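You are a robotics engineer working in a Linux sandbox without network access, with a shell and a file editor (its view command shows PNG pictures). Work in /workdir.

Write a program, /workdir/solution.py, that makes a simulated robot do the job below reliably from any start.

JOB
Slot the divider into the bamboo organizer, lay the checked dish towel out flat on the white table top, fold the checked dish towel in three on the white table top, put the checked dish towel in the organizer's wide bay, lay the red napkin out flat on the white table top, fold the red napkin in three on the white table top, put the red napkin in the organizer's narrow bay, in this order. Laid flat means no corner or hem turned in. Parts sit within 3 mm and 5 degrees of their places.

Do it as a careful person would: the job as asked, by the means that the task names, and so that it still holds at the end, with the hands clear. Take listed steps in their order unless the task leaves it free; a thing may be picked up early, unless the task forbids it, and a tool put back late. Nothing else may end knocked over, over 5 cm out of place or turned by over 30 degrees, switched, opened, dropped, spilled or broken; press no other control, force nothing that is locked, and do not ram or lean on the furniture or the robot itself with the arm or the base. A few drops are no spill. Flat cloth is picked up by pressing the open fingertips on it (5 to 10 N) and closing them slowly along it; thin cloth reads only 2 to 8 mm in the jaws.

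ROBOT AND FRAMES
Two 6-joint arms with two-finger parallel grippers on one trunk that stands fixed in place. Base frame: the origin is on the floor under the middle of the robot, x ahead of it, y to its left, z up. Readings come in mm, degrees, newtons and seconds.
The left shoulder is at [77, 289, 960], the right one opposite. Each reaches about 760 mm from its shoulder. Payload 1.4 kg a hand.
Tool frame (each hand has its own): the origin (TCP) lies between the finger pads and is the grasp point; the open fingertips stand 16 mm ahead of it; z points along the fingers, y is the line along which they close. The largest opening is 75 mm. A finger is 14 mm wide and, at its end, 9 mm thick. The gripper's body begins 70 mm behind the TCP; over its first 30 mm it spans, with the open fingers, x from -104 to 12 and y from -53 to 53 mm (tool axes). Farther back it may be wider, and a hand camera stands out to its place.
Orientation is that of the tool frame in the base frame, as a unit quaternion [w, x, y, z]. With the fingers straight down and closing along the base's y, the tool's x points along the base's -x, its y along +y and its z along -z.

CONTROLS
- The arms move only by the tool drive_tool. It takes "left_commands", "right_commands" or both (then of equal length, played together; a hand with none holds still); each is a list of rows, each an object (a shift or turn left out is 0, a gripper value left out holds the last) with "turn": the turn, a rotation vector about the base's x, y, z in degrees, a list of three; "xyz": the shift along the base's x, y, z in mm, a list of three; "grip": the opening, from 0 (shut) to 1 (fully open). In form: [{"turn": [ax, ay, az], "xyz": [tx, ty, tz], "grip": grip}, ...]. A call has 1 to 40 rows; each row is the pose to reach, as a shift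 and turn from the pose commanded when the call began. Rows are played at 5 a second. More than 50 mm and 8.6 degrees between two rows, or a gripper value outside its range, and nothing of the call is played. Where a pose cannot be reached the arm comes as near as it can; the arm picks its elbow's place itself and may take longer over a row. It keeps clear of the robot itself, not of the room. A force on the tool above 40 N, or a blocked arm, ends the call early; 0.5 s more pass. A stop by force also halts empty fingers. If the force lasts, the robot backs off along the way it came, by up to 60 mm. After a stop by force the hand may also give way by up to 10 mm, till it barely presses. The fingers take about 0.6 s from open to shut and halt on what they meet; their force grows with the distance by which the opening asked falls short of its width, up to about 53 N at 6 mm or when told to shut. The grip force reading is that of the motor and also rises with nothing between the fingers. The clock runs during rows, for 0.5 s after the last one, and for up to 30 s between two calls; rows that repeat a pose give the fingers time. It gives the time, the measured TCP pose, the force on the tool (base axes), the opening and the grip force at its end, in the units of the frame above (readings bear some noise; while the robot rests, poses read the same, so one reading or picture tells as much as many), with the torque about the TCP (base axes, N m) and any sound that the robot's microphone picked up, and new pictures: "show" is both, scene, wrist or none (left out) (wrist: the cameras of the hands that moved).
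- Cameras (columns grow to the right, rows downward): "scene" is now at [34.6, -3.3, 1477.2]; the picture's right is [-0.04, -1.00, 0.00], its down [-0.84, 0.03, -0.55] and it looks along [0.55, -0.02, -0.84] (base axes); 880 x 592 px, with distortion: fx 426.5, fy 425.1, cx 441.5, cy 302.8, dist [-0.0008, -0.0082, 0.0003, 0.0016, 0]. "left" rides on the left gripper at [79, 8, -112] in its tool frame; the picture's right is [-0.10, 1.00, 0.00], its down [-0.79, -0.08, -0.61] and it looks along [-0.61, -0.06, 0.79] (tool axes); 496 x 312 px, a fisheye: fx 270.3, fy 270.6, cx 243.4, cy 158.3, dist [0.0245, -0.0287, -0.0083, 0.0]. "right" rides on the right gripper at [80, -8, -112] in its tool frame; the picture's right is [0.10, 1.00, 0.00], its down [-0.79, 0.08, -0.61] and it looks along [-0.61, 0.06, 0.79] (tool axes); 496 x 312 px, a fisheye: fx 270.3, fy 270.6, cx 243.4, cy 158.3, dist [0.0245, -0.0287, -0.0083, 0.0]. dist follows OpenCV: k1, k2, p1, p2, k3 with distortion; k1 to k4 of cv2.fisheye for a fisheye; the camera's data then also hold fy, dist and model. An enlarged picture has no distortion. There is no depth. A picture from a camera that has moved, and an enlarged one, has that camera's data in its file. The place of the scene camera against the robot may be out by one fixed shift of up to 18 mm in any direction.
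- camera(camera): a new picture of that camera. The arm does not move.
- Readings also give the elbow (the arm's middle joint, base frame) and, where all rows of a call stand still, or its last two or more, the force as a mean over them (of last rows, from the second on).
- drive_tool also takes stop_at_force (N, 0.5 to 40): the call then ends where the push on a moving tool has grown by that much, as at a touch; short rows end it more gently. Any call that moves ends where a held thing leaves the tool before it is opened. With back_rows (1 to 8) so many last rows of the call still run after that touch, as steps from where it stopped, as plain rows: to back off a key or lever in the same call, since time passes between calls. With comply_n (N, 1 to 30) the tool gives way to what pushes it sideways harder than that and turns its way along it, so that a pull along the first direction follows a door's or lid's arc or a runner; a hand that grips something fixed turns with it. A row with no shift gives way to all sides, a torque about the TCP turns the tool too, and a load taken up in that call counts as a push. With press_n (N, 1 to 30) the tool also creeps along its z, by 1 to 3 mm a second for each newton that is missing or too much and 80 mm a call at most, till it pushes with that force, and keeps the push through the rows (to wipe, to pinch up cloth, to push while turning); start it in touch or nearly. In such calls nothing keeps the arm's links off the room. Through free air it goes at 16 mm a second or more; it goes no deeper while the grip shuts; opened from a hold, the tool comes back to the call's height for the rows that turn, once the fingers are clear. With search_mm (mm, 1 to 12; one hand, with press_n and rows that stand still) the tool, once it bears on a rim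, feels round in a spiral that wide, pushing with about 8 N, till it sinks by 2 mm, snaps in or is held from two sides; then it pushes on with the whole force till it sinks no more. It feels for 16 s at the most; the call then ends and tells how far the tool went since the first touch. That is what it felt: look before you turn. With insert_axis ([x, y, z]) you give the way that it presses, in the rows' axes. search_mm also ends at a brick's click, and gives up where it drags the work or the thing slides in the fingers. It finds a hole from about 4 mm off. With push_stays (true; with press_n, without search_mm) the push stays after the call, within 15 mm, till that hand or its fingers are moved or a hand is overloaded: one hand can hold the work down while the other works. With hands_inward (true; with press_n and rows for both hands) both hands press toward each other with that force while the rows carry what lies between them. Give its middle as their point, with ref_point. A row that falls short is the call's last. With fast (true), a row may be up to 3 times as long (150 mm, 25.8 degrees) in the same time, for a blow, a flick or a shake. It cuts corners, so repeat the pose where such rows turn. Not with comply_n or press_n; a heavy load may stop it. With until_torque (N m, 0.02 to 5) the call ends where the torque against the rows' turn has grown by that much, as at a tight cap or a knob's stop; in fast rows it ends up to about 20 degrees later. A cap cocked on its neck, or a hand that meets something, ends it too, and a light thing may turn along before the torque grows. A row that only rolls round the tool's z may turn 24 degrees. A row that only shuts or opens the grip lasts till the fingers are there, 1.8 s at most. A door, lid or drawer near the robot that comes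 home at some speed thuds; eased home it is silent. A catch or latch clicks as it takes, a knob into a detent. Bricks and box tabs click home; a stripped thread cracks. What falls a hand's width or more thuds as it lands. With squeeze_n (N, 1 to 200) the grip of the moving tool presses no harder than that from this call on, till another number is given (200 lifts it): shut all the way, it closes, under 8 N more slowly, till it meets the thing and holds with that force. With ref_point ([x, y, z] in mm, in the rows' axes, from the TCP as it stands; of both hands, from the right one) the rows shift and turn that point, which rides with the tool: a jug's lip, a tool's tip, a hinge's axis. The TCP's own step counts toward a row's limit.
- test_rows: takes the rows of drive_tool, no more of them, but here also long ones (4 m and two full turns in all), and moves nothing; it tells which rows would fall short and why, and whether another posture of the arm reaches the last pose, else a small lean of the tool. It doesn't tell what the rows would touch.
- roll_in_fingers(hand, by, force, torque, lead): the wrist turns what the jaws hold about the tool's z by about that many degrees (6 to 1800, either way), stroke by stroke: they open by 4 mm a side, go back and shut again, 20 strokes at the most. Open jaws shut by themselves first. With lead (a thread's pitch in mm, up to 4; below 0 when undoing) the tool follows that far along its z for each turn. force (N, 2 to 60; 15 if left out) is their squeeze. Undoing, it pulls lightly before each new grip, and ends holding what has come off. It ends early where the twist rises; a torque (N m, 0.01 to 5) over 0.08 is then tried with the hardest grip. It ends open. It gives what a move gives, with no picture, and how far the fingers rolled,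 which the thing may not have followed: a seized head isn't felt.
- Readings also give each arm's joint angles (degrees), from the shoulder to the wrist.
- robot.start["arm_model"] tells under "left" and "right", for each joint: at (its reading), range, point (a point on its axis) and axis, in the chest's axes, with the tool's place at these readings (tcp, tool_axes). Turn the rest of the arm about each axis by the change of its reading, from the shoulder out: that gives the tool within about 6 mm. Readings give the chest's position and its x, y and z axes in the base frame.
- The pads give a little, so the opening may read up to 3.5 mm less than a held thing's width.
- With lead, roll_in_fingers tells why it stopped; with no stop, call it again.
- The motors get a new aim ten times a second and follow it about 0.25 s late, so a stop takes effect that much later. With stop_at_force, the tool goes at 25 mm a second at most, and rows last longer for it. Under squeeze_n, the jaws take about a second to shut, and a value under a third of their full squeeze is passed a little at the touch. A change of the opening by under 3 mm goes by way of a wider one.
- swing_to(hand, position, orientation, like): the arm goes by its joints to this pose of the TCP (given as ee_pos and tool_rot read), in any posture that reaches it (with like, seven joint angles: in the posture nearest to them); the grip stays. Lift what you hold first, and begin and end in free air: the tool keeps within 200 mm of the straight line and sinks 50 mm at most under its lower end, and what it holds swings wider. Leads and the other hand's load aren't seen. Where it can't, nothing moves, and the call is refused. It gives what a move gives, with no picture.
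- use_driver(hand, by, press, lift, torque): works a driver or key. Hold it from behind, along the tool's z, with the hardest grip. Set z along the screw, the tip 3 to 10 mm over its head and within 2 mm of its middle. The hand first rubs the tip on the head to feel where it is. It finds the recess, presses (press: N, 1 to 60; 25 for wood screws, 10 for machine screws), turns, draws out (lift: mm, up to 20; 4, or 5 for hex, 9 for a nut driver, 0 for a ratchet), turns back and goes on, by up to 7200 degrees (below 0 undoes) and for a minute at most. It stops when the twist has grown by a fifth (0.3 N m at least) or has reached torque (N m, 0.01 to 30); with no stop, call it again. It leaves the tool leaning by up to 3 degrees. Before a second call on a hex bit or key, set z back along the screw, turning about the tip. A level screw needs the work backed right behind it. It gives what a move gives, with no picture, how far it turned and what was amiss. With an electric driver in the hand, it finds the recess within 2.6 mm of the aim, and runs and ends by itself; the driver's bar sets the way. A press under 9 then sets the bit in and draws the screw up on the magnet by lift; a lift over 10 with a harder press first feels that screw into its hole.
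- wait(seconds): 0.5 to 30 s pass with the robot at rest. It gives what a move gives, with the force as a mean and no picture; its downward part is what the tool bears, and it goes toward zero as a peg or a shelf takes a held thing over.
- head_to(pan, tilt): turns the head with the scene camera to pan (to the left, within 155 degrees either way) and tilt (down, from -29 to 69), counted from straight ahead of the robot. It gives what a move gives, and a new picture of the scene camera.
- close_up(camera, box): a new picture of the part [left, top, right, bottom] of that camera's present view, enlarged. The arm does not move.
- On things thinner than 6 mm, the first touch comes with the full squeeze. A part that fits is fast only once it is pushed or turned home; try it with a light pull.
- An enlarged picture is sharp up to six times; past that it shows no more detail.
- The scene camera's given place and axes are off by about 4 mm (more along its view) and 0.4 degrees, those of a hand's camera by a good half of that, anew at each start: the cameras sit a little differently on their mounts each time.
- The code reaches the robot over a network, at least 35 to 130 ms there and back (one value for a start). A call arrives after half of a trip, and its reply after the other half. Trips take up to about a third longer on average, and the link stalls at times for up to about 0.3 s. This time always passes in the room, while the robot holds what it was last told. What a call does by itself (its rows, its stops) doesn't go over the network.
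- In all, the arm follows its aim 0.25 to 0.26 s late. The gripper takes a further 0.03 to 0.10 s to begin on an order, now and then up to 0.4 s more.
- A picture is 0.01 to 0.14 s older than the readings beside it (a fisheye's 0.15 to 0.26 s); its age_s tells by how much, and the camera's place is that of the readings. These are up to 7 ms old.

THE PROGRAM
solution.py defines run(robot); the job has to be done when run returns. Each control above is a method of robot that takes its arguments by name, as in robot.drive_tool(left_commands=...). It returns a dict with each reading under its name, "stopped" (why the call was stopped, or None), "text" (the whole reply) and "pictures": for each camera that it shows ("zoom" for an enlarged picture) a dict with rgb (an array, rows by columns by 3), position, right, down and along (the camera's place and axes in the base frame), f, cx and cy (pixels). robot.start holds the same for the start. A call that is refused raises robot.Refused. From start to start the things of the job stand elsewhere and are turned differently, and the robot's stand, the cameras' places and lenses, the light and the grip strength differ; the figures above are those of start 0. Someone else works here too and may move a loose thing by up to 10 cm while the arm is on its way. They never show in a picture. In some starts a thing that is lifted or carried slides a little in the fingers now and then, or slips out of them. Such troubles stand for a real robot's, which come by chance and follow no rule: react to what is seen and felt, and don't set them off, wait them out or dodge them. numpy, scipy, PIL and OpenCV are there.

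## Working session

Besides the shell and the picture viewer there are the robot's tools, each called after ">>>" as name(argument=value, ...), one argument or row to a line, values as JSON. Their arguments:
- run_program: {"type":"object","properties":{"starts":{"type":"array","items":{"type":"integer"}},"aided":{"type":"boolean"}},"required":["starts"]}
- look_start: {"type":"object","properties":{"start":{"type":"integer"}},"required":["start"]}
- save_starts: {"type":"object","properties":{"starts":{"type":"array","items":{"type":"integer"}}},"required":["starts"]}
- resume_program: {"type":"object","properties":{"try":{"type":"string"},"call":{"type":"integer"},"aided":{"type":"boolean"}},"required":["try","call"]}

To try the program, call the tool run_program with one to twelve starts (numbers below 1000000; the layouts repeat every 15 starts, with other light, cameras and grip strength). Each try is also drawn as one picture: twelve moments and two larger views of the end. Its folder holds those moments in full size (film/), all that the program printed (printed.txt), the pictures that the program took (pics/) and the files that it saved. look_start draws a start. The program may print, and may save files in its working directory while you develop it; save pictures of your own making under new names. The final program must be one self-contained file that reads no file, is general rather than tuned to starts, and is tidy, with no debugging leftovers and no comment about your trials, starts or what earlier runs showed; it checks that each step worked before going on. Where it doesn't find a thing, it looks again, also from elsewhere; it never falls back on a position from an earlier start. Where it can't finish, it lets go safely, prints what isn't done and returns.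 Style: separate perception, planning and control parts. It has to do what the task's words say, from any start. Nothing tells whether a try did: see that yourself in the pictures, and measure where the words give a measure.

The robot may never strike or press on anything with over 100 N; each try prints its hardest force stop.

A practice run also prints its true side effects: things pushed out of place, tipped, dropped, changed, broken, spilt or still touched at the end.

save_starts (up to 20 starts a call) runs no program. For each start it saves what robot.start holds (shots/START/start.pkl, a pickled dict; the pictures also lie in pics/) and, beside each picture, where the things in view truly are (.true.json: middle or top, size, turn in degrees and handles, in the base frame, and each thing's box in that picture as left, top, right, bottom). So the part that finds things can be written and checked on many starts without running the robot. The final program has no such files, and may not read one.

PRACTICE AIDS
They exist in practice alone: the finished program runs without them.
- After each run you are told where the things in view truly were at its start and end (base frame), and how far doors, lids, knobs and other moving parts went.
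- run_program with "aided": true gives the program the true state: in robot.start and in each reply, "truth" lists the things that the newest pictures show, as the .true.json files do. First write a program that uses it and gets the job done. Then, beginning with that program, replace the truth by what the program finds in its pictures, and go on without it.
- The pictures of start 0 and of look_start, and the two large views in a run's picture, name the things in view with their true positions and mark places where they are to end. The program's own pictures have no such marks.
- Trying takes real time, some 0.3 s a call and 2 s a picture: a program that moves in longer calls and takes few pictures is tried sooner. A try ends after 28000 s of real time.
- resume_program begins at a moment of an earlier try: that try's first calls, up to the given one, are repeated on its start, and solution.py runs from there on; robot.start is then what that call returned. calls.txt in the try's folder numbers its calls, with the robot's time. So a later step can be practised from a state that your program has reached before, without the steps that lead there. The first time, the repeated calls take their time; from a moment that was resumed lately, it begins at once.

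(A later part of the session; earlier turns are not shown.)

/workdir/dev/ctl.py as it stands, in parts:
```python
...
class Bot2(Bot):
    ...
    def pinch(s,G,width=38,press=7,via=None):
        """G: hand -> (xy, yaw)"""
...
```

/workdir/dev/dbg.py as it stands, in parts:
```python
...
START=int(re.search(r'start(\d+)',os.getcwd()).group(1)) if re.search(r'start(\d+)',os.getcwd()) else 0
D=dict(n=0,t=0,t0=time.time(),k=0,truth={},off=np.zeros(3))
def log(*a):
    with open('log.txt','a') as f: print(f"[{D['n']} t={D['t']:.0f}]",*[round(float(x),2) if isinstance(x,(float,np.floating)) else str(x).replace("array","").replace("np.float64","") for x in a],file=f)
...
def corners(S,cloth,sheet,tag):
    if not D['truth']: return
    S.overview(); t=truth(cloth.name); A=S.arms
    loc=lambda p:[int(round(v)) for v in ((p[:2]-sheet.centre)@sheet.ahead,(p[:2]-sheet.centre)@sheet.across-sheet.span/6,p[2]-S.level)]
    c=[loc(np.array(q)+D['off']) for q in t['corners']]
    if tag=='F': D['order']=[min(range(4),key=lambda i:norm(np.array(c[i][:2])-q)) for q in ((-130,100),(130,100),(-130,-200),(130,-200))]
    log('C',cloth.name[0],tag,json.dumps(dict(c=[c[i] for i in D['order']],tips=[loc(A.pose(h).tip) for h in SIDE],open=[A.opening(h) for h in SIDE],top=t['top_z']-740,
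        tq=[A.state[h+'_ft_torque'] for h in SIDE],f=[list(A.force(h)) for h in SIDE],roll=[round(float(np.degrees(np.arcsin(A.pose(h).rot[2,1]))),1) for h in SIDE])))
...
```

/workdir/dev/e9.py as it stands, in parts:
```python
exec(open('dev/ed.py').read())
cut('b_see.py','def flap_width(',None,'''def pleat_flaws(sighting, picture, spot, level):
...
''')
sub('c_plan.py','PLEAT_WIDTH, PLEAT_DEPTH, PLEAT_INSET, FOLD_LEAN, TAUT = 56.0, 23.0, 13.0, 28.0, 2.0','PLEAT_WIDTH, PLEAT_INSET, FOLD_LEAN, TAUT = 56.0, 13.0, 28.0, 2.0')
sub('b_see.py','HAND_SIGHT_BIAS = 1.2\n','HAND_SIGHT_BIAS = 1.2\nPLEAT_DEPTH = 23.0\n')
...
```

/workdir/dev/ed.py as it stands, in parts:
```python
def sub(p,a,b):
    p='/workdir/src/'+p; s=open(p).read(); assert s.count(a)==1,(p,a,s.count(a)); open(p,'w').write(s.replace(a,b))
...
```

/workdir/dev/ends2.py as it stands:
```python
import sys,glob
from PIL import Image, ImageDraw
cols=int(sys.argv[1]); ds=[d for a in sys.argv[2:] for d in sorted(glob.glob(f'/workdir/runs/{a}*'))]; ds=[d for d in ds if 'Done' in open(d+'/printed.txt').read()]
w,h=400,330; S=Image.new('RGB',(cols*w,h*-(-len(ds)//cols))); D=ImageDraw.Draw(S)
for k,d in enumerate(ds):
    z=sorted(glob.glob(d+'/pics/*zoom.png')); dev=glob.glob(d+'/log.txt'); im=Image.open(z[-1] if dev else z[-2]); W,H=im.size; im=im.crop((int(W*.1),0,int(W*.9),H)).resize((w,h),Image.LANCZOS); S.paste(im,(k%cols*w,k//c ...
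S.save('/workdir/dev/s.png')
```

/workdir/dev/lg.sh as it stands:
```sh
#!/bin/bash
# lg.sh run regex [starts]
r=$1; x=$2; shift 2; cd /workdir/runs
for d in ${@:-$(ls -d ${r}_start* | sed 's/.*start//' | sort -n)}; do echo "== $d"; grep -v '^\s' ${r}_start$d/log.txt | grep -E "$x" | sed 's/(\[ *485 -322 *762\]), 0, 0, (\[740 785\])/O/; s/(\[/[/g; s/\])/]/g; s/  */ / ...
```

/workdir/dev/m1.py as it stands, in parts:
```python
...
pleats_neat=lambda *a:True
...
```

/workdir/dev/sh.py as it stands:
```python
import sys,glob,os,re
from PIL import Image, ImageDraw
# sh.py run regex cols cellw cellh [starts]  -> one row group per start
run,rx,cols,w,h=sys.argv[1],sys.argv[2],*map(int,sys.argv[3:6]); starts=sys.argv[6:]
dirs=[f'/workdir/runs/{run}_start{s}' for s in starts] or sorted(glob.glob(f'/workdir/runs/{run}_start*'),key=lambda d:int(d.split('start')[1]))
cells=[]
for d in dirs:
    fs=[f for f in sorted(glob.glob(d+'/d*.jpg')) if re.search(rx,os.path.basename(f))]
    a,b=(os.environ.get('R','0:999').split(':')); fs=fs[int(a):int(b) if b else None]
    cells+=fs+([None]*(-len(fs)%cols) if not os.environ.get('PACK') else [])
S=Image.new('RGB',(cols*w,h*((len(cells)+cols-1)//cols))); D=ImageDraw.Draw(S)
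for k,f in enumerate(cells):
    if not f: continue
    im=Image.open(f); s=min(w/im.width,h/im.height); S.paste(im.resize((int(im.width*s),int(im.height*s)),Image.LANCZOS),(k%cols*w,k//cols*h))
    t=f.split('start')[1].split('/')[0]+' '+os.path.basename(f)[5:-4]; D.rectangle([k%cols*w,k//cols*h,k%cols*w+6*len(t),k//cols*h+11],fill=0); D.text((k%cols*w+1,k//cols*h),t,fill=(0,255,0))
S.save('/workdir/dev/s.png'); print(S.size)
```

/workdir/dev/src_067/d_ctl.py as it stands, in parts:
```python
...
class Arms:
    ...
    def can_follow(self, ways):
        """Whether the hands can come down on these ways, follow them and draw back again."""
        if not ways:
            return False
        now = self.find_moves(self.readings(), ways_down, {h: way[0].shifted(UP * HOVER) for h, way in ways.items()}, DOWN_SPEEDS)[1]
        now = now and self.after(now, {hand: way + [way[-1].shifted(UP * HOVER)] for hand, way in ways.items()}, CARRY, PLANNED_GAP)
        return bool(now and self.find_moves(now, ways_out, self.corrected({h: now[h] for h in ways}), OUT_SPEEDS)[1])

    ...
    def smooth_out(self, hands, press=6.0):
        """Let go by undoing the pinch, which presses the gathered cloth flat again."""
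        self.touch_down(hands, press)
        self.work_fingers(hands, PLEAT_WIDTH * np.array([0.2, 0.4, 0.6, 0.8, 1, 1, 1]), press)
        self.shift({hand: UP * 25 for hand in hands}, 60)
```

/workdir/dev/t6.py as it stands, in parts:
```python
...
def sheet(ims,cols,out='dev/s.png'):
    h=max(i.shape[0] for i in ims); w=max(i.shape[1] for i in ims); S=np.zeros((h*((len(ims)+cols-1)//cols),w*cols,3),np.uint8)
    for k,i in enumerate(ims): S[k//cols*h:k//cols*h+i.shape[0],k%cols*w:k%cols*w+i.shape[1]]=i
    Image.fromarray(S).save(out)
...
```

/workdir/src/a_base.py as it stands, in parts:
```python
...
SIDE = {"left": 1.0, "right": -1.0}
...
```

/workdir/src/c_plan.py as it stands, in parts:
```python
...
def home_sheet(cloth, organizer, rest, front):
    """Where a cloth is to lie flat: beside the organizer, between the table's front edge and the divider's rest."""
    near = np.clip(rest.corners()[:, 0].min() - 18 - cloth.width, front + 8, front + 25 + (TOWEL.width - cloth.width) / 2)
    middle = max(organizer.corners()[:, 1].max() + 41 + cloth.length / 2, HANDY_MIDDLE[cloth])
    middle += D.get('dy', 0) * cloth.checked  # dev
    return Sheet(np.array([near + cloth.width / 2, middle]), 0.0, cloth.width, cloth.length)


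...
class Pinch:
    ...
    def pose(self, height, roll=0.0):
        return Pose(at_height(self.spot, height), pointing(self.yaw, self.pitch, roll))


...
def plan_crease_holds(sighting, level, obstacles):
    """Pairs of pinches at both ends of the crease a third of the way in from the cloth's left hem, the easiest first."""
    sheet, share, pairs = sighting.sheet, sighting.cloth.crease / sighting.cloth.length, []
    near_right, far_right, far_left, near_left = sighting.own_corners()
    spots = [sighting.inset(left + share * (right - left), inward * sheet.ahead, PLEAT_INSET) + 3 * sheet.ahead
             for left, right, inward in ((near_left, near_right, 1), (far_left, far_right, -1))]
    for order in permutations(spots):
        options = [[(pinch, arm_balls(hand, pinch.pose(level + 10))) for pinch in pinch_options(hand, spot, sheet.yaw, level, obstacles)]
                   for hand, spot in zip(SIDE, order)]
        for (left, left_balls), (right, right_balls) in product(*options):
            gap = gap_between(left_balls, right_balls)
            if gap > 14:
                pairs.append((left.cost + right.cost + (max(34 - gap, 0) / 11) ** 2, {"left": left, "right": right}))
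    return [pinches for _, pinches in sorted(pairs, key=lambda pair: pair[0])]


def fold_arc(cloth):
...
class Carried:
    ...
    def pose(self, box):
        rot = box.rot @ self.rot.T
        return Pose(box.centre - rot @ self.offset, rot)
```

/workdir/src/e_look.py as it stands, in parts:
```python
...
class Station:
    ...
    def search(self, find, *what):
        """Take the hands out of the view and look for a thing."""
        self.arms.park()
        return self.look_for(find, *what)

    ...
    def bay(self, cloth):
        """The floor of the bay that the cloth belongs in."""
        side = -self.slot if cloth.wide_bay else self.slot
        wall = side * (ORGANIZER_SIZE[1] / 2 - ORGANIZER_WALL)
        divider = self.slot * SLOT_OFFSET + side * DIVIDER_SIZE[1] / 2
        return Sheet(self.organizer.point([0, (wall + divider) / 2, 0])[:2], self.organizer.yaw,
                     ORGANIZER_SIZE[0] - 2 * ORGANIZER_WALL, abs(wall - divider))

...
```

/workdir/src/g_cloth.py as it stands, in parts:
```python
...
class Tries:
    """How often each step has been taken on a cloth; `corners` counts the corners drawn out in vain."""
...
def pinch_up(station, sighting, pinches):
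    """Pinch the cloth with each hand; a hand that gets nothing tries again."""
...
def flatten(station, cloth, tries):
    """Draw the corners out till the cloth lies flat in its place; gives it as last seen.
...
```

```bash
cd /workdir; cat > /tmp/e.py <<'E'
exec(open('dev/ed.py').read())
sub('c_plan.py',"organizer.corners()[:, 1].max() + 41 + cloth.length / 2","organizer.corners()[:, 1].max() + 22 + cloth.length / 2")
sub('c_plan.py','''    for order in permutations(spots):
''','''    spots[0] = spots[0] + D.get('inset', 0) * sheet.ahead  # dev
    for order in permutations(spots):
''')
sub('c_plan.py','''            if gap > 14:
                pairs.append((left.cost + right.cost + (max(34 - gap, 0) / 11) ** 2, {"left": left, "right": right}))
''','''            if gap > 14:
                far_skew = max((left, right), key=lambda pinch: pinch.spot[0]).yaw - sheet.yaw
                cost = left.cost + right.cost + (far_skew / 9) ** 2 + (max(34 - gap, 0) / 11) ** 2
                pairs.append((cost, {"left": left, "right": right}))
''')
E
python3 /tmp/e.py; cat dev/m1.py; (python3 dev/m1.py 2 24 > /tmp/a & python3 dev/m1.py 3 24 > /tmp/b; wait); cat /tmp/a /tmp/b | grep che | cut -c1-140
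cat > dev/y23.py <<'E'
_run=run
_f3=fold_in_three
def fold_in_three(S,s,choosy):
    if s.cloth.checked: return _f3(S,s,choosy)
    A=S.arms
    while D.setdefault('trial',0)<6:
        D['inset']=[0,6,12][(D['trial']+START)%3]; D['trial']+=1
        pinches=next(p for p in plan_crease_holds(s,S.level,S.obstacles)[:40] if A.can_follow({h:[p[h].pose(S.level)] for h in p}))
        log('fold', {h: (p.spot - D['off'][:2], round(p.yaw), p.pitch) for h, p in pinches.items()}); log('inset',D['inset'])
        pinch_up(S,s,pinches); pleats_neat(S,s); A.smooth_out(SIDE)
        t=Tries(); t.slides=MOST_SLIDES-8; s=flatten(S,s.cloth,t)
    D['inset']=[6,12][START%2]; log('inset',D['inset'])
    _f3(S,s,choosy)
_put=put_away
def put_away(S,cloth,done):
    _put(S,cloth,done); corners(S,cloth,S.bay(cloth),'B')
MOST_SLIDES=16
@guarded
def run(robot):
    _run(robot)
E
dev/mk.sh dbg.py y23.py
```

```text
exec(open('dev/mock.py').read())
pleats_neat=lambda *a:True
rng=np.random.default_rng(int(sys.argv[1]))
for k in range(int(sys.argv[2])):
    R,S=station(rng,[(610,18,91),(633,25,111),None][k%3]); cloth=(TOWEL,NAPKIN)[k//3%2]; home=S.home(cloth)
    sh=Sheet(home.centre+rng.normal(0,5,2),rng.normal(0,1.5),cloth.width,cloth.length); s=quad(cloth,sh.corners()); t=time.time()
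    p=plan_crease_holds(s,740,S.obstacles)[0]
    try: fold_in_three(S,s,True); S.arms.park(); r='ok'
    except Setback as e: r=str(e)
    print(k,cloth.name[:3],S.rest.centre[:2],sh.centre,p and {h:(int(q.spot[0]),int(q.yaw),int(q.pitch)) for h,q in p.items()},r,'gap %.0f clear %.0f'%(R.gap,R.clear),len(R.bad),R.bad[:1],'%.1fs'%(time.time()-t))
0 che [610.  18.] [443.5  57.4] {'left': (563, 1, 32), 'right': (327, 1, 20)} ok gap 25 clear 14 0 [] 1.6s
1 che [633.  25.] [434.4  61.3] {'left': (555, 0, 20), 'right': (319, 0, 20)} ok gap 22 clear 19 0 [] 1.7s
2 che [684.5 -13. ] [445.9  62.9] {'left': (563, 3, 20), 'right': (328, 3, 20)} ok gap 22 clear 50 0 [] 1.8s
6 che [610.  18.] [433.9  62.2] {'left': (555, 0, 14), 'right': (319, 14, 20)} ok gap 18 clear 15 0 [] 1.7s
7 che [633.  25.] [430.7  46.8] {'left': (549, 1, 14), 'right': (314, 1, 14)} ok gap 15 clear 23 0 [] 2.4s
8 che [713.  30.] [459.8  60.8] {'left': (580, 0, 26), 'right': (344, 0, 26)} ok gap 21 clear 52 0 [] 1.2s
12 che [610.  18.] [439.6  49.2] {'left': (559, 1, 20), 'right': (323, 1, 20)} ok gap 18 clear 11 0 [] 1.7s
13 che [633.  25.] [434.6  58.8] {'left': (555, 0, 20), 'right': (319, 0, 20)} ok gap 21 clear 18 0 [] 1.7s
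14 che [700.3   5.6] [454.5  65.6] {'left': (576, -1, 26), 'right': (340, -1, 26)} ok gap 21 clear 58 0 [] 1.6s
18 che [610.  18.] [436.5  63.7] {'left': (556, 1, 20), 'right': (320, 1, 20)} ok gap 21 clear 16 0 [] 1.8s
19 che [633.  25.] [443.6  61.5] {'left': (567, -2, 26), 'right': (331, -2, 26)} ok gap 25 clear 12 0 [] 1.7s
20 che [620.5 -36.5] [441.6  62.7] {'left': (563, 0, 20), 'right': (327, 0, 20)} ok gap 19 clear 13 0 [] 4.6s
0 che [610.  18.] [436.7  48.9] {'left': (558, 0, 20), 'right': (322, 0, 20)} ok gap 27 clear 16 0 [] 2.6s
1 che [633.  25.] [435.   53.7] {'left': (556, 0, 20), 'right': (320, 0, 20)} ok gap 13 clear 15 0 [] 6.0s
2 che [680.6  23.5] [450.1  61.7] {'left': (568, 2, 26), 'right': (332, 2, 26)} ok gap 21 clear 49 0 [] 1.6s
6 che [610.  18.] [440.2  50.8] {'left': (561, 0, 20), 'right': (325, 0, 20)} ok gap 24 clear 12 0 [] 1.6s
7 che [633.  25.] [444.2  48.2] {'left': (565, 0, 26), 'right': (329, 0, 26)} ok gap 17 clear 13 0 [] 1.3s
8 che [614.1 -15.7] [432.1  50.4] {'left': (550, 2, 14), 'right': (314, 2, 14)} ok gap 16 clear 2 0 [] 1.7s
12 che [610.  18.] [436.1  56. ] {'left': (556, 0, 20), 'right': (320, 0, 20)} ok gap 13 clear 12 0 [] 5.6s
13 che [633.  25.] [434.4  59.2] {'left': (554, 0, 14), 'right': (318, 15, 20)} ok gap 19 clear 16 0 [] 1.7s
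14 che [637.3   8.6] [450.   54.9] {'left': (568, 2, 26), 'right': (332, 2, 26)} ok gap 19 clear 19 0 [] 1.5s
18 che [610.  18.] [427.3  63.3] {'left': (549, 0, 20), 'right': (313, 0, 14)} ok gap 19 clear 24 0 [] 5.5s
19 che [633.  25.] [446.4  57.6] {'left': (567, 0, 32), 'right': (331, 0, 26)} ok gap 17 clear 13 0 [] 1.6s
20 che [657.7  44.7] [454.7  56.1] {'left': (575, 0, 26), 'right': (339, 0, 26)} ok gap 19 clear 46 0 [] 1.7s
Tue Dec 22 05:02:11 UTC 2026
```

>>> run_program(
  starts=[4123,4144,4131,4150,4151,4152,4153,4154,4155,4156],
  aided=true,
)

```text
start 4123: the program ran to its end; ended at 1014 s after 689 calls; force stops 0; side effects: none; picture: runs/069_start4123/film.png
truly, at the start (base frame, mm): bamboo divider middle [693.0, 2.0, 772.0], turned -64.0 degrees; checked dish towel middle [470.0, 50.0, 759.0]; white table top top [635.0, -22.0, 740.0], turned 90.0 degrees; organizer's wide bay top [485.0, -260.0, 744.0], turned 0.0 degrees; red napkin middle [466.0, 354.0, 762.0]; organizer's narrow bay top [485.0, -406.0, 744.0], turned 0.0 degrees; bamboo organizer middle [485.0, -322.0, 762.0], turned 0.0 degrees
truly, at the end (base frame, mm): bamboo divider middle [484.0, -345.0, 771.0], turned 180.0 degrees; checked dish towel middle [490.0, -253.0, 747.0]; white table top top [635.0, -22.0, 740.0], turned 90.0 degrees; organizer's wide bay top [485.0, -260.0, 744.0], turned 0.0 degrees; red napkin middle [502.0, -401.0, 750.0]; organizer's narrow bay top [485.0, -406.0, 744.0], turned 0.0 degrees; bamboo organizer middle [485.0, -322.0, 762.0], turned 0.0 degrees
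Done: the divider is in its slot, and both cloths lie folded in their bays.

start 4144: the program ran to its end; ended at 1176 s after 750 calls; force stops 0; side effects: none; picture: runs/069_start4144/film.png
truly, at the start (base frame, mm): bamboo divider middle [625.0, 5.0, 772.0], turned -87.0 degrees; checked dish towel middle [470.0, 49.0, 759.0]; white table top top [635.0, -22.0, 740.0], turned 90.0 degrees; organizer's wide bay top [485.0, -261.0, 744.0], turned 0.0 degrees; red napkin middle [466.0, 353.0, 762.0]; organizer's narrow bay top [485.0, -407.0, 744.0], turned 0.0 degrees; bamboo organizer middle [485.0, -322.0, 762.0], turned 0.0 degrees; slotted rest middle [625.0, 5.0, 751.0], turned -87.0 degrees
truly, at the end (base frame, mm): bamboo divider middle [485.0, -344.0, 771.0], turned 180.0 degrees; checked dish towel middle [489.0, -252.0, 747.0]; white table top top [635.0, -22.0, 740.0], turned 90.0 degrees; organizer's wide bay top [485.0, -260.0, 744.0], turned 0.0 degrees; red napkin middle [496.0, -411.0, 746.0]; organizer's narrow bay top [485.0, -406.0, 744.0], turned 0.0 degrees; bamboo organizer middle [485.0, -322.0, 762.0], turned 0.0 degrees
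Done: the divider is in its slot, and both cloths lie folded in their bays.

start 4131: the program ran to its end; ended at 789 s after 536 calls; force stops 0; side effects: none; picture: runs/069_start4131/film.png
truly, at the start (base frame, mm): bamboo divider middle [610.0, 19.0, 772.0], turned -91.0 degrees; checked dish towel middle [470.0, 50.0, 759.0]; white table top top [635.0, -22.0, 740.0], turned 90.0 degrees; organizer's wide bay top [485.0, -260.0, 744.0], turned 0.0 degrees; red napkin middle [466.0, 354.0, 762.0]; organizer's narrow bay top [485.0, -406.0, 744.0], turned 0.0 degrees; bamboo organizer middle [485.0, -322.0, 762.0], turned 0.0 degrees; slotted rest middle [610.0, 19.0, 751.0], turned -91.0 degrees
truly, at the end (base frame, mm): bamboo divider middle [485.0, -345.0, 771.0], turned 180.0 degrees; checked dish towel middle [487.0, -258.0, 747.0]; white table top top [635.0, -22.0, 740.0], turned 90.0 degrees; organizer's wide bay top [485.0, -260.0, 744.0], turned 0.0 degrees; red napkin middle [493.0, -405.0, 746.0]; organizer's narrow bay top [485.0, -406.0, 744.0], turned 0.0 degrees; bamboo organizer middle [485.0, -322.0, 762.0], turned 0.0 degrees
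Done: the divider is in its slot, and both cloths lie folded in their bays.

start 4150: the program ran to its end; ended at 912 s after 626 calls; force stops 0; side effects: none; picture: runs/069_start4150/film.png
truly, at the start (base frame, mm): bamboo divider middle [620.0, 13.0, 772.0], turned -94.0 degrees; checked dish towel middle [470.0, 50.0, 759.0]; white table top top [635.0, -22.0, 740.0], turned 90.0 degrees; organizer's wide bay top [485.0, -260.0, 744.0], turned 0.0 degrees; red napkin middle [466.0, 354.0, 762.0]; organizer's narrow bay top [485.0, -406.0, 744.0], turned 0.0 degrees; bamboo organizer middle [485.0, -322.0, 762.0], turned 0.0 degrees; slotted rest middle [620.0, 13.0, 751.0], turned -94.0 degrees
truly, at the end (base frame, mm): bamboo divider middle [485.0, -345.0, 771.0], turned -180.0 degrees; checked dish towel middle [482.0, -256.0, 748.0]; white table top top [635.0, -22.0, 740.0], turned 90.0 degrees; organizer's wide bay top [485.0, -260.0, 744.0], turned 0.0 degrees; red napkin middle [490.0, -405.0, 746.0]; organizer's narrow bay top [485.0, -406.0, 744.0], turned 0.0 degrees; bamboo organizer middle [485.0, -322.0, 762.0], turned 0.0 degrees
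Done: the divider is in its slot, and both cloths lie folded in their bays.

start 4151: the program ran to its end; ended at 848 s after 581 calls; force stops 0; side effects: none; picture: runs/069_start4151/film.png
truly, at the start (base frame, mm): bamboo divider middle [722.0, -64.0, 772.0], turned -88.0 degrees; checked dish towel middle [470.0, 49.0, 759.0]; white table top top [635.0, -22.0, 740.0], turned 90.0 degrees; organizer's wide bay top [485.0, -261.0, 744.0], turned 0.0 degrees; red napkin middle [466.0, 353.0, 762.0]; organizer's narrow bay top [485.0, -407.0, 744.0], turned 0.0 degrees; bamboo organizer middle [485.0, -322.0, 762.0], turned 0.0 degrees; slotted rest middle [722.0, -64.0, 751.0], turned -88.0 degrees
truly, at the end (base frame, mm): bamboo divider middle [484.0, -345.0, 771.0], turned -180.0 degrees; checked dish towel middle [481.0, -256.0, 747.0]; white table top top [635.0, -22.0, 740.0], turned 90.0 degrees; organizer's wide bay top [485.0, -261.0, 744.0], turned 0.0 degrees; red napkin middle [488.0, -404.0, 746.0]; organizer's narrow bay top [485.0, -407.0, 744.0], turned 0.0 degrees; bamboo organizer middle [485.0, -322.0, 762.0], turned 0.0 degrees
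Done: the divider is in its slot, and both cloths lie folded in their bays.

start 4152: the program ran to its end; ended at 987 s after 624 calls; force stops 0; side effects: none; picture: runs/069_start4152/film.png
truly, at the start (base frame, mm): bamboo divider middle [657.0, -8.0, 772.0], turned -93.0 degrees; checked dish towel middle [470.0, 49.0, 759.0]; white table top top [635.0, -22.0, 740.0], turned 90.0 degrees; organizer's wide bay top [485.0, -261.0, 744.0], turned 0.0 degrees; red napkin middle [466.0, 353.0, 762.0]; organizer's narrow bay top [485.0, -407.0, 744.0], turned 0.0 degrees; bamboo organizer middle [485.0, -322.0, 762.0], turned 0.0 degrees; slotted rest middle [657.0, -8.0, 751.0], turned -93.0 degrees
truly, at the end (base frame, mm): bamboo divider middle [485.0, -345.0, 771.0], turned 180.0 degrees; checked dish towel middle [487.0, -251.0, 747.0]; white table top top [635.0, -22.0, 740.0], turned 90.0 degrees; organizer's wide bay top [484.0, -261.0, 744.0], turned 0.0 degrees; red napkin middle [499.0, -407.0, 746.0]; organizer's narrow bay top [484.0, -407.0, 744.0], turned 0.0 degrees; bamboo organizer middle [484.0, -322.0, 762.0], turned 0.0 degrees
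Done: the divider is in its slot, and both cloths lie folded in their bays.

start 4153: the program ran to its end; ended at 907 s after 601 calls; force stops 0; side effects: none; picture: runs/069_start4153/film.png
truly, at the start (base frame, mm): bamboo divider middle [693.0, 1.0, 772.0], turned -64.0 degrees; checked dish towel middle [470.0, 49.0, 759.0]; white table top top [635.0, -22.0, 740.0], turned 90.0 degrees; organizer's wide bay top [485.0, -261.0, 744.0], turned 0.0 degrees; red napkin middle [466.0, 353.0, 762.0]; organizer's narrow bay top [485.0, -407.0, 744.0], turned 0.0 degrees; bamboo organizer middle [485.0, -322.0, 762.0], turned 0.0 degrees; slotted rest middle [693.0, 1.0, 751.0], turned -64.0 degrees
truly, at the end (base frame, mm): bamboo divider middle [469.0, -344.0, 771.0], turned 179.0 degrees; checked dish towel middle [472.0, -254.0, 747.0]; white table top top [635.0, -22.0, 740.0], turned 90.0 degrees; organizer's wide bay top [471.0, -259.0, 744.0], turned -1.0 degrees; red napkin middle [473.0, -406.0, 746.0]; organizer's narrow bay top [469.0, -405.0, 744.0], turned -1.0 degrees; bamboo organizer middle [470.0, -321.0, 762.0], turned -1.0 degrees
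Done: the divider is in its slot, and both cloths lie folded in their bays.

start 4154: the program ran to its end; ended at 1328 s after 847 calls; force stops 0; side effects: none; picture: runs/069_start4154/film.png
truly, at the start (base frame, mm): bamboo divider middle [673.0, -45.0, 772.0], turned -90.0 degrees; checked dish towel middle [470.0, 50.0, 759.0]; white table top top [635.0, -22.0, 740.0], turned 90.0 degrees; organizer's wide bay top [485.0, -260.0, 744.0], turned 0.0 degrees; red napkin middle [466.0, 354.0, 762.0]; organizer's narrow bay top [485.0, -406.0, 744.0], turned 0.0 degrees; bamboo organizer middle [485.0, -322.0, 762.0], turned 0.0 degrees; slotted rest middle [673.0, -45.0, 751.0], turned -90.0 degrees
truly, at the end (base frame, mm): bamboo divider middle [483.0, -345.0, 771.0], turned -180.0 degrees; checked dish towel middle [479.0, -253.0, 747.0]; white table top top [635.0, -22.0, 740.0], turned 90.0 degrees; organizer's wide bay top [484.0, -260.0, 744.0], turned 0.0 degrees; red napkin middle [499.0, -415.0, 747.0]; organizer's narrow bay top [484.0, -406.0, 744.0], turned 0.0 degrees; bamboo organizer middle [484.0, -322.0, 762.0], turned 0.0 degrees
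Done: the divider is in its slot, and both cloths lie folded in their bays.

start 4155: the program ran to its end; ended at 801 s after 532 calls; force stops 0; side effects: none; picture: runs/069_start4155/film.png
truly, at the start (base frame, mm): bamboo divider middle [633.0, 25.0, 772.0], turned -69.0 degrees; checked dish towel middle [470.0, 49.0, 759.0]; white table top top [635.0, -22.0, 740.0], turned 90.0 degrees; organizer's wide bay top [485.0, -261.0, 744.0], turned 0.0 degrees; red napkin middle [466.0, 353.0, 762.0]; organizer's narrow bay top [485.0, -407.0, 744.0], turned 0.0 degrees; bamboo organizer middle [485.0, -322.0, 762.0], turned 0.0 degrees; slotted rest middle [633.0, 25.0, 751.0], turned -69.0 degrees
truly, at the end (base frame, mm): bamboo divider middle [484.0, -345.0, 771.0], turned 180.0 degrees; checked dish towel middle [480.0, -252.0, 747.0]; white table top top [635.0, -22.0, 740.0], turned 90.0 degrees; organizer's wide bay top [484.0, -261.0, 744.0], turned 0.0 degrees; red napkin middle [491.0, -409.0, 747.0]; organizer's narrow bay top [484.0, -407.0, 744.0], turned 0.0 degrees; bamboo organizer middle [484.0, -322.0, 762.0], turned 0.0 degrees
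Done: the divider is in its slot, and both cloths lie folded in their bays.

start 4156: the program ran to its end; ended at 797 s after 517 calls; force stops 0; side effects: none; picture: runs/069_start4156/film.png
truly, at the start (base frame, mm): bamboo divider middle [677.0, 41.0, 772.0], turned -92.0 degrees; checked dish towel middle [470.0, 50.0, 759.0]; white table top top [635.0, -22.0, 740.0], turned 90.0 degrees; organizer's wide bay top [485.0, -260.0, 744.0], turned 0.0 degrees; red napkin middle [466.0, 354.0, 762.0]; organizer's narrow bay top [485.0, -406.0, 744.0], turned 0.0 degrees; bamboo organizer middle [485.0, -322.0, 762.0], turned 0.0 degrees; slotted rest middle [677.0, 41.0, 751.0], turned -92.0 degrees
truly, at the end (base frame, mm): bamboo divider middle [484.0, -345.0, 771.0], turned 180.0 degrees; checked dish towel middle [492.0, -257.0, 747.0]; white table top top [635.0, -22.0, 740.0], turned 90.0 degrees; organizer's wide bay top [485.0, -260.0, 744.0], turned 0.0 degrees; red napkin middle [498.0, -406.0, 746.0]; organizer's narrow bay top [485.0, -406.0, 744.0], turned 0.0 degrees; bamboo organizer middle [485.0, -322.0, 762.0], turned 0.0 degrees
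Done: the divider is in its slot, and both cloths lie folded in their bays.
```

```bash
cd /workdir; python3 - <<'E'
import glob,re
for f in sorted(glob.glob('runs/069_start*/log.txt')):
    ins=None;o=[]
    for l in open(f):
        m=re.search(r'inset (\d+)',l)
        if m: ins=m.group(1)
        m=re.search(r"'right': \(\(\[.*?\]\), (-?\d+), \(([\d.]+)",l)
        if m and '] fold' in l: p=m.group(2)[:2]
        m=re.search(r"pinched \{'left': ([\d.]+), 'right': ([\d.]+)",l)
        if m: op=m.group(2)
        m=re.search(r"flaws \(?\[(.*?)\]",l)
        if m:
            v=[float(x) for x in m.group(1).replace(',',' ').split()]
            o.append(f"{ins or 'T'}@{p}:{v[0]:.0f},{v[1]:.0f}|{v[2]:.0f},{v[3]:.0f}"+'*'*(max(abs(v[0]),abs(v[2]))>=12 or max(v[1],v[3])>=10))
    print(f[14:18],'  '.join(o))
E
python3 dev/hist.py 069 | cut -c1-330; python3 dev/ends2.py 4 069_
```

```text
4123 T@26:2,3|-2,5  6@38:-2,2|-3,2  12@38:-13,4|-3,11*  0@38:0,32|-2,3*  6@32:-0,4|-2,3  12@38:-2,8|-1,3  0@32:-0,5|-1,3  12@38:-0,11|-3,2*  12@38:1,6|-1,3
4131 T@20:-8,3|-0,5  0@32:-2,2|-2,2  6@38:-2,2|-2,2  12@38:-1,3|-3,2  0@26:-4,1|-2,1  6@38:-2,2|-2,3  12@38:-3,2|-1,2  12@38:-4,1|-2,2
4144 T@20:4,3|-3,7  6@38:3,17|-2,3*  12@38:-13,6|-1,2*  0@38:9,9|-2,3  6@38:-3,17|-1,2*  12@38:6,55|-1,2*  0@32:7,6|-0,2  6@38:-14,2|-2,2*  6@38:-12,2|-3,2*  6@38:-11,3|-1,2
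4150 T@20:-2,5|3,6  6@38:-3,3|-20,14*  12@38:-0,4|-3,4  0@32:1,3|-0,3  6@38:-1,3|-4,3  12@38:-2,4|-1,4  0@32:-2,3|-0,3  6@32:-3,4|-0,4
4151 T@26:1,2|1,5  12@38:2,3|-1,2  0@32:-1,1|-23,12*  6@38:3,24|-1,4*  12@38:4,4|-2,3  0@32:-0,4|-1,3  6@32:2,3|-2,4  12@38:2,3|-1,4
4152 T@26:0,5|3,4  0@38:-1,2|-6,23*  6@38:-1,3|-9,19*  12@38:-2,2|-6,12*  0@38:-2,5|-3,4  6@32:-2,3|-2,3  12@38:-2,5|0,4  6@32:-2,4|1,3
4153 T@26:-3,2|-3,19*  T@26:-2,4|1,5  6@38:1,3|-5,2  12@38:1,3|-2,1  0@32:-2,2|-1,2  6@38:-2,3|-4,3  12@38:-2,3|-1,2  0@32:0,3|-2,2  12@38:0,4|-5,3
4154 T@26:5,5|-5,8  12@38:0,3|-5,2  0@38:-1,3|-3,3  6@38:-1,2|-4,3  12@38:-0,2|-6,2  0@32:-3,2|-5,2  6@38:-1,4|-5,1  6@38:-2,3|-5,2
4155 T@20:6,4|-4,7  0@32:0,2|-3,2  6@32:-1,2|-1,2  12@38:2,2|-1,2  0@32:-3,2|-1,2  6@32:-1,3|-2,2  12@38:1,3|-2,2  12@38:-2,4|-1,1
4156 T@26:1,2|-5,5  6@38:-1,2|-3,3  12@38:2,2|0,1  0@38:0,2|-1,3  6@32:-2,2|-2,2  12@38:-2,2|-1,2  0@32:-0,3|-2,2  6@32:1,3|-1,2
4123 30 79 98/18 H 103/4 
    FLAT 270x134 STOW 266x120 BAY
    28 64 72 77 H 98/4 
    FLAT 99/10 H? 91/24 T 72 94/19 H 99/7 96/22 H 100/6 98/13 H? 98/10 H? 99/7 98/8 H 101/3 <d napkin bunches up in the fingers> 100/5 
    FLAT 247x80 STOW 231x73 BAY
4131 30 83 96/24 H 101/6 102/6 
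    FLAT 268x133 STOW 266x128 BAY
    28 63 72 H 99/5 
    FLAT 100/8 H 101/5 99/5 246x80 STOW 247x69 BAY
4144 29 78 99/17 H 103/5 
    FLAT 272x133 STOW 266x122 BAY
    28 61 68 66 82 H 100/4 
    FLAT 97/13 H 99/10 100/5 98/16 H 100/8 90/36 H 99/6 100/8 97/21 H 100/4 <d napkin bunches up in the fingers> 100/6 H 101/2 
    FLAT <d napkin bunches up in the fingers> 100/6 H 101/3 
    FLAT 248x84 STOW 246x82 BAY
4150 29 76 97/25 H 101/7 102/7 102/7 102/5 
    FLAT 268x131 STOW 263x126 BAY
    28 62 70 81 H 100/5 
    FLAT 87 T 88 99/3 100/6 H? 100/5 101/2 246x80 STOW 247x69 BAY
4151 30 77 98/19 H 103/4 
    FLAT 269x134 STOW 261x124 BAY
    28 62 69 82 H 99/5 
    FLAT 90 T 89 98/5 94/31 100/7 H 101/6 101/3 248x81 STOW 244x68 BAY
4152 29 79 99/17 H 103/3 
    FLAT 269x134 STOW 266x122 BAY
    28 62 79 81 81 H 100/6 
    FLAT 92 T? 96/20 H 93 H 92 T 90 98/3 98/10 H 247x81 STOW 246x71 BAY
4153 29 78 98/19 H 102/3 
    FLAT <sh towel bunches up in the fingers> 97/22 H 102/4 
    FLAT 268x132 STOW 268x127 BAY
    28 61 68 81 H 98/6 
    FLAT 98/8 H 99/9 H 99/6 H 100/6 H 99/6 H 245x79 STOW 245x71 BAY
4154 29 78 98/16 H 101/4 102/3 
    FLAT 268x134 STOW 260x121 BAY
    28 63 79 H 97/10 98/8 98/11 99/4 
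    FLAT 98/10 H 99/7 100/4 100/6 99/8 H 100/7 100/5 100/6 H 99/14 100/5 100/5 100/5 100/6 H 99/6 100/6 <the red napkin does not lie flat> 100/5 
    FLAT 98/9 H 100/2 100/2 100/4 99/11 99/7 H 100/3 100/4 243x80 STOW 242x79 BAY
4155 29 76 99/16 H 102/5 
    FLAT 270x134 STOW 260x120 BAY
    28 64 94/11 H 98/4 
    FLAT 98/7 H 98/6 H 97/11 H 99/7 H 245x80 STOW 247x73 BAY
4156 29 77 97/21 H 101/4 
    FLAT 269x134 STOW 265x127 BAY
    28 63 77 H 99/6 
    FLAT 99/8 H 98/8 H 99/10 H 100/7 H 100/7 H 246x79 STOW 247x69 BAY
```

View /workdir/dev/s.png

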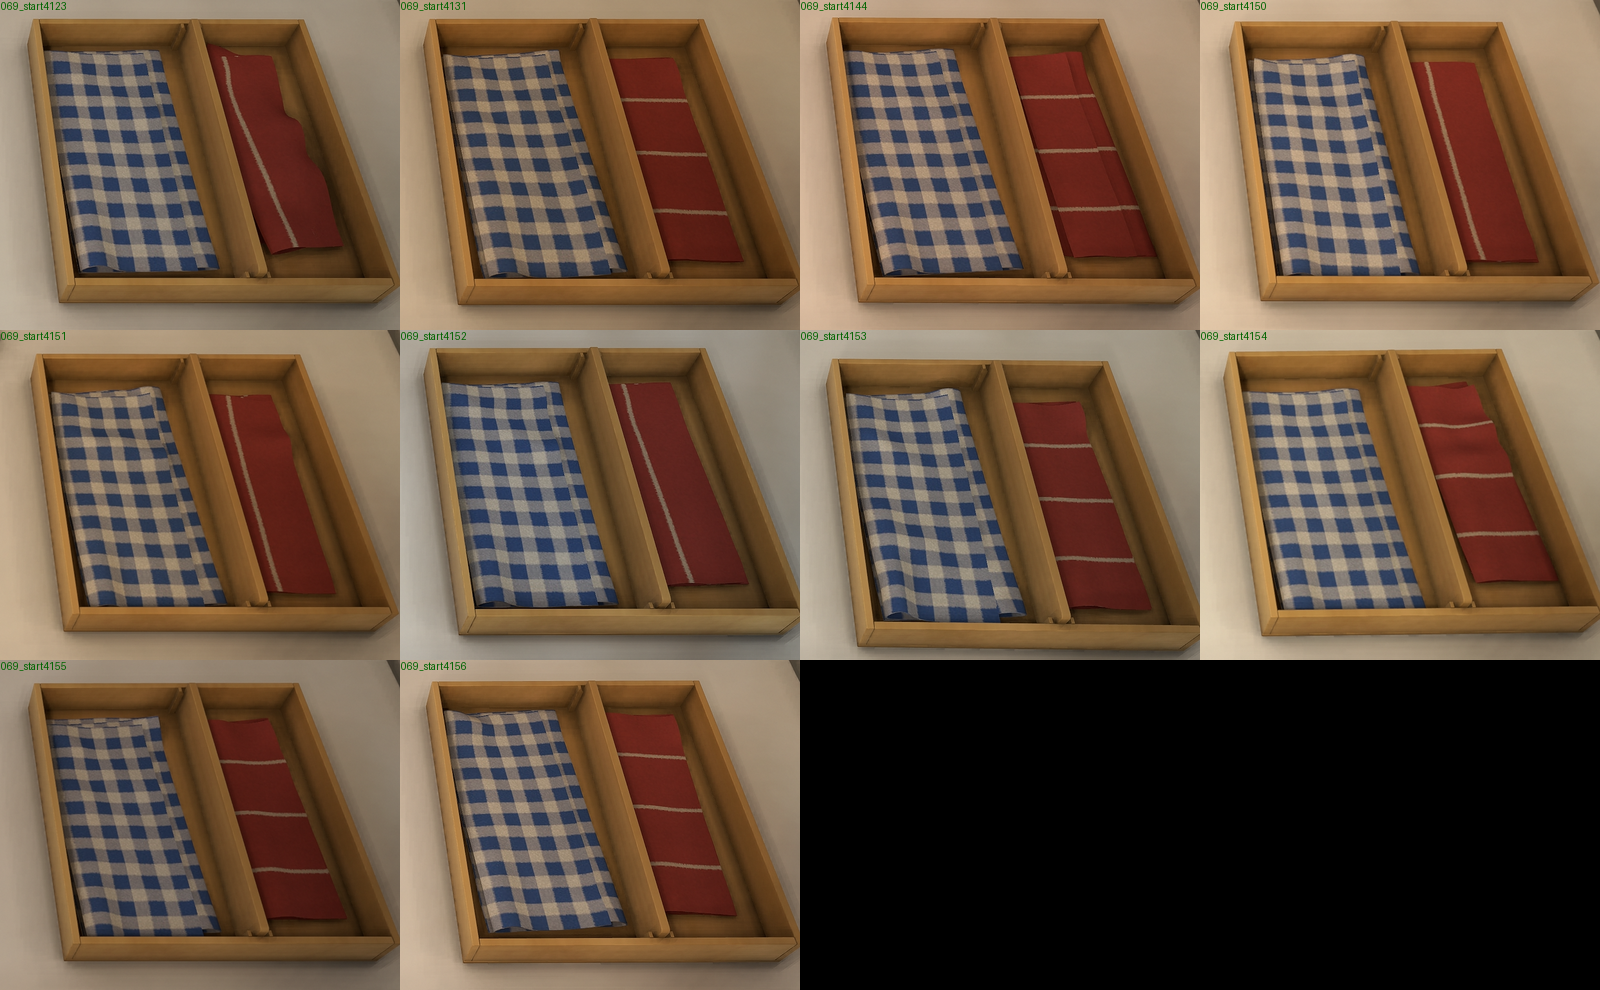

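```bash
cd /workdir; W=200 dev/lg.sh 069 'in bay|hanging|clamped|laid' 4123 4144; W=120 dev/lg.sh 069 'organizer|down|pressed|press down' 4153 | head -14; W=210 dev/lg.sh 062 '' 4035 | sed -n '11,30p'; W=210 dev/lg.sh 063 '' 4067 | sed -n '11,26p'; R=-7:99 PACK=1 python3 dev/sh.py 069 'hang|low|laid|open|wiped|done' 4 400 300 4123
```

```text
== 4123
[186 t=253] clamped 3.5
[188 t=253] hanging 246.7 bite 20.0
[196 t=271] laid [ 590.3 -259.8 763.1] 3.5
[208 t=280] in bay 20.83 10.19 16.9 15.15 [0. 0.]
[664 t=984] clamped 7.8
[666 t=984] hanging 213.73 bite 29.27
[674 t=1004] laid [ 574.7 -408.8 762.7] 3.0
[686 t=1013] in bay 41.07 2.48 25.3 9.47 [0. 0.]
== 4144
[191 t=278] clamped 3.1
[193 t=278] hanging 249.55 bite 20.0
[201 t=296] laid [ 588. -260.7 761.9] 3.3
[213 t=306] in bay 17.88 10.58 12.97 12.19 [0. 0.]
[725 t=1146] clamped 2.6
[727 t=1146] hanging 221.52 bite 21.48
[735 t=1165] laid [ 582. -408.8 764.4] 2.5
[747 t=1175] in bay 37.06 12.65 24.44 4.15 [0. 0.]
== 4153
[4 t=4] organizer [ 486.9 -328.6] 0.01 1052.85
[6 t=4] organizer [ 485. -322.1] -0.01 1018.31
[26 t=31] organizer [ 485. -322.] -0.01 1030.24
[28 t=31] organizer [ 485. -322.1] -0.01 1034.2
[49 t=58] organizer [ 485. -322.1] -0.01 1016.37
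[63 t=80] organizer [ 485.1 -322. ] 0.0 764.75
[76 t=100] down [7. 1. 2.9]
[77 t=101] pressed 6 [ 0.9 0.8 10.8]
[81 t=105] organizer [ 471. -320.6] -0.69 687.48
[84 t=107] organizer [ 471.1 -320.6] -0.71 614.19
[97 t=126] down [4.3 0.1 0.6]
[100 t=130] pressed 6 [-1.6 -0.5 -2.3]
[106 t=136] organizer [ 469.9 -320.7] -0.79 911.25
[49 t=56] recentre [ 5.5 16.5 7.5] [ 2.7 -8.8 -0.7]
[54 t=63] divider fit [ 0.4 0. -0.1] 405.04 meas [630.8 24.5 771.9] -67.98 -0.02 true [633.0, 25.0, 772.0] -69.0 [746.0, 798.0]
[59 t=77] closed 7.7 [ 1.8 -0.9 2.4]
[63 t=83] organizer [ 484.8 -322. ] 0.18 529.79
[67 t=91] ! stopped in row 5 (right hand): the held thing left the tool; the commanded pose is now the measured one
[67 t=91] SETBACK the held thing slipped out
[70 t=94] organizer [ 485. -322.] 0.25 792.7
[70 t=94] divider fit [-0.3 -0.3 -0. ] 37.43 meas [ 484.9 -355.3 791. ] 0.6 7.47 true [490.0, -319.0, 771.0] -140.0 [745.0, 797.0]
[70 t=94] divider fit [-4.7 -0.3 0. ] 58.11 meas [ 480.5 -355.3 771. ] 0.86 0.01 true [490.0, -319.0, 771.0] -140.0 [745.0, 797.0]
[70 t=94] divider fit [-5.8 1.8 0.7] 90.62 meas [ 479.4 -353.2 791.7] 0.44 -7.45 true [490.0, -319.0, 771.0] -140.0 [745.0, 797.0]
[70 t=94] divider fit [-3.9 0.2 -0.5] 35.3 meas [ 481.2 -344.8 790.5] 0.35 7.48 true [490.0, -319.0, 771.0] -140.0 [745.0, 797.0]
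[70 t=94] divider fit [-4.9 0.7 -0. ] 35.92 meas [ 480.3 -344.3 771. ] -0.02 0.03 true [490.0, -319.0, 771.0] -140.0 [745.0, 797.0]
[70 t=94] divider fit [-6.3 0.6 0.8] 58.84 meas [ 478.8 -344.4 791.8] -0.05 -7.45 true [490.0, -319.0, 771.0] -140.0 [745.0, 797.0]
[70 t=94] divider fit [-4.9 -0.2 -0.6] 42.97 meas [ 480.2 -335.2 790.4] 0.05 7.48 true [490.0, -319.0, 771.0] -140.0 [745.0, 797.0]
[70 t=94] divider fit [-5.3 0. -0. ] 51.67 meas [ 479.8 -335. 771. ] -0.44 0.02 true [490.0, -319.0, 771.0] -140.0 [745.0, 797.0]
[70 t=94] divider fit [-5.9 -1.7 0.8] 80.07 meas [ 479.2 -336.7 791.8] 0.47 -7.49 true [490.0, -319.0, 771.0] -140.0 [745.0, 797.0]
[70 t=94] divider fit [ 4.4 2.8 -0. ] 559.47 meas [ 489.5 -319.2 771. ] 40.63 -0.01 true [490.0, -319.0, 771.0] -140.0 [745.0, 797.0]
[70 t=94] divider fit [ 3.9 3.3 -0. ] 567.66 meas [ 489.5 -319.3 771. ] 40.7 0.02 true [490.0, -319.0, 771.0] -140.0 [745.0, 797.0]
[70 t=94] divider fit [ 8.6 -2.5 0.2] 533.14 meas [ 488.8 -319. 771.2] 40.73 0.02 true [490.0, -319.0, 771.0] -140.0 [745.0, 797.0]
[70 t=94] divider fit [ 3.1 4.5 -0.1] 451.21 meas [ 493.4 -323.6 770.9] 40.34 0.01 true [490.0, -319.0, 771.0] -140.0 [745.0, 797.0]
[50 t=58] organizer [ 485. -322.] 0.31 1085.05
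[50 t=58] recentre [8.5 9.3 4.1] [ 3.7 -10.9 -2.5]
[55 t=64] divider fit [ 0.1 0.1 -0. ] 376.53 meas [673.1 8.6 772. ] 72.78 0.01 true [674.0, 7.0, 772.0] -107.0 [746.0, 798.0]
[60 t=79] closed 7.7 [0.8 2.7 2.5]
[61 t=81] SETBACK the divider is not in the hand
[62 t=82] ! stopped in row 1 (right hand): the held thing left the tool; the commanded pose is now the measured one
[65 t=86] organizer [ 485. -322.] 0.3 1089.01
[65 t=86] divider fit [-7.1 -0.1 -0.9] 39.11 meas [ 478.1 -355.1 790.1] 0.65 7.48 true [718.0, -14.0, 744.0] -108.0 [740.0, 748.0]
[65 t=86] divider fit [-2.8 0. 0. ] 47.73 meas [ 482.4 -355. 771. ] 0.49 0.01 true [718.0, -14.0, 744.0] -108.0 [740.0, 748.0]
[65 t=86] divider fit [-5.8 1.6 0.7] 64.54 meas [ 479.4 -353.4 791.7] 0.77 -7.45 true [718.0, -14.0, 744.0] -108.0 [740.0, 748.0]
[65 t=86] divider fit [-2.1 0.5 -0.3] 29.21 meas [ 482.9 -344.5 790.7] 0.45 7.47 true [718.0, -14.0, 744.0] -108.0 [740.0, 748.0]
[65 t=86] divider fit [-3. -0.1 0. ] 19.81 meas [ 482.1 -345.1 771. ] 0.22 0.02 true [718.0, -14.0, 744.0] -108.0 [740.0, 748.0]
[65 t=86] divider fit [-6. 0.1 0.8] 36.99 meas [ 479. -344.9 791.8] 0.27 -7.47 true [718.0, -14.0, 744.0] -108.0 [740.0, 748.0]
[65 t=86] divider fit [-7.4 -0.1 -1. ] 31.02 meas [ 477.7 -335.1 790. ] 0.3 7.48 true [718.0, -14.0, 744.0] -108.0 [740.0, 748.0]
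[65 t=86] divider fit [-6. -0.5 0. ] 35.5 meas [ 479. -335.5 771. ] -0.11 0.01 true [718.0, -14.0, 744.0] -108.0 [740.0, 748.0]
[65 t=86] divider fit [-6. -0.4 0.8] 44.59 meas [ 479. -335.5 791.8] 0.29 -7.47 true [718.0, -14.0, 744.0] -108.0 [740.0, 748.0]
(1600, 600)
```

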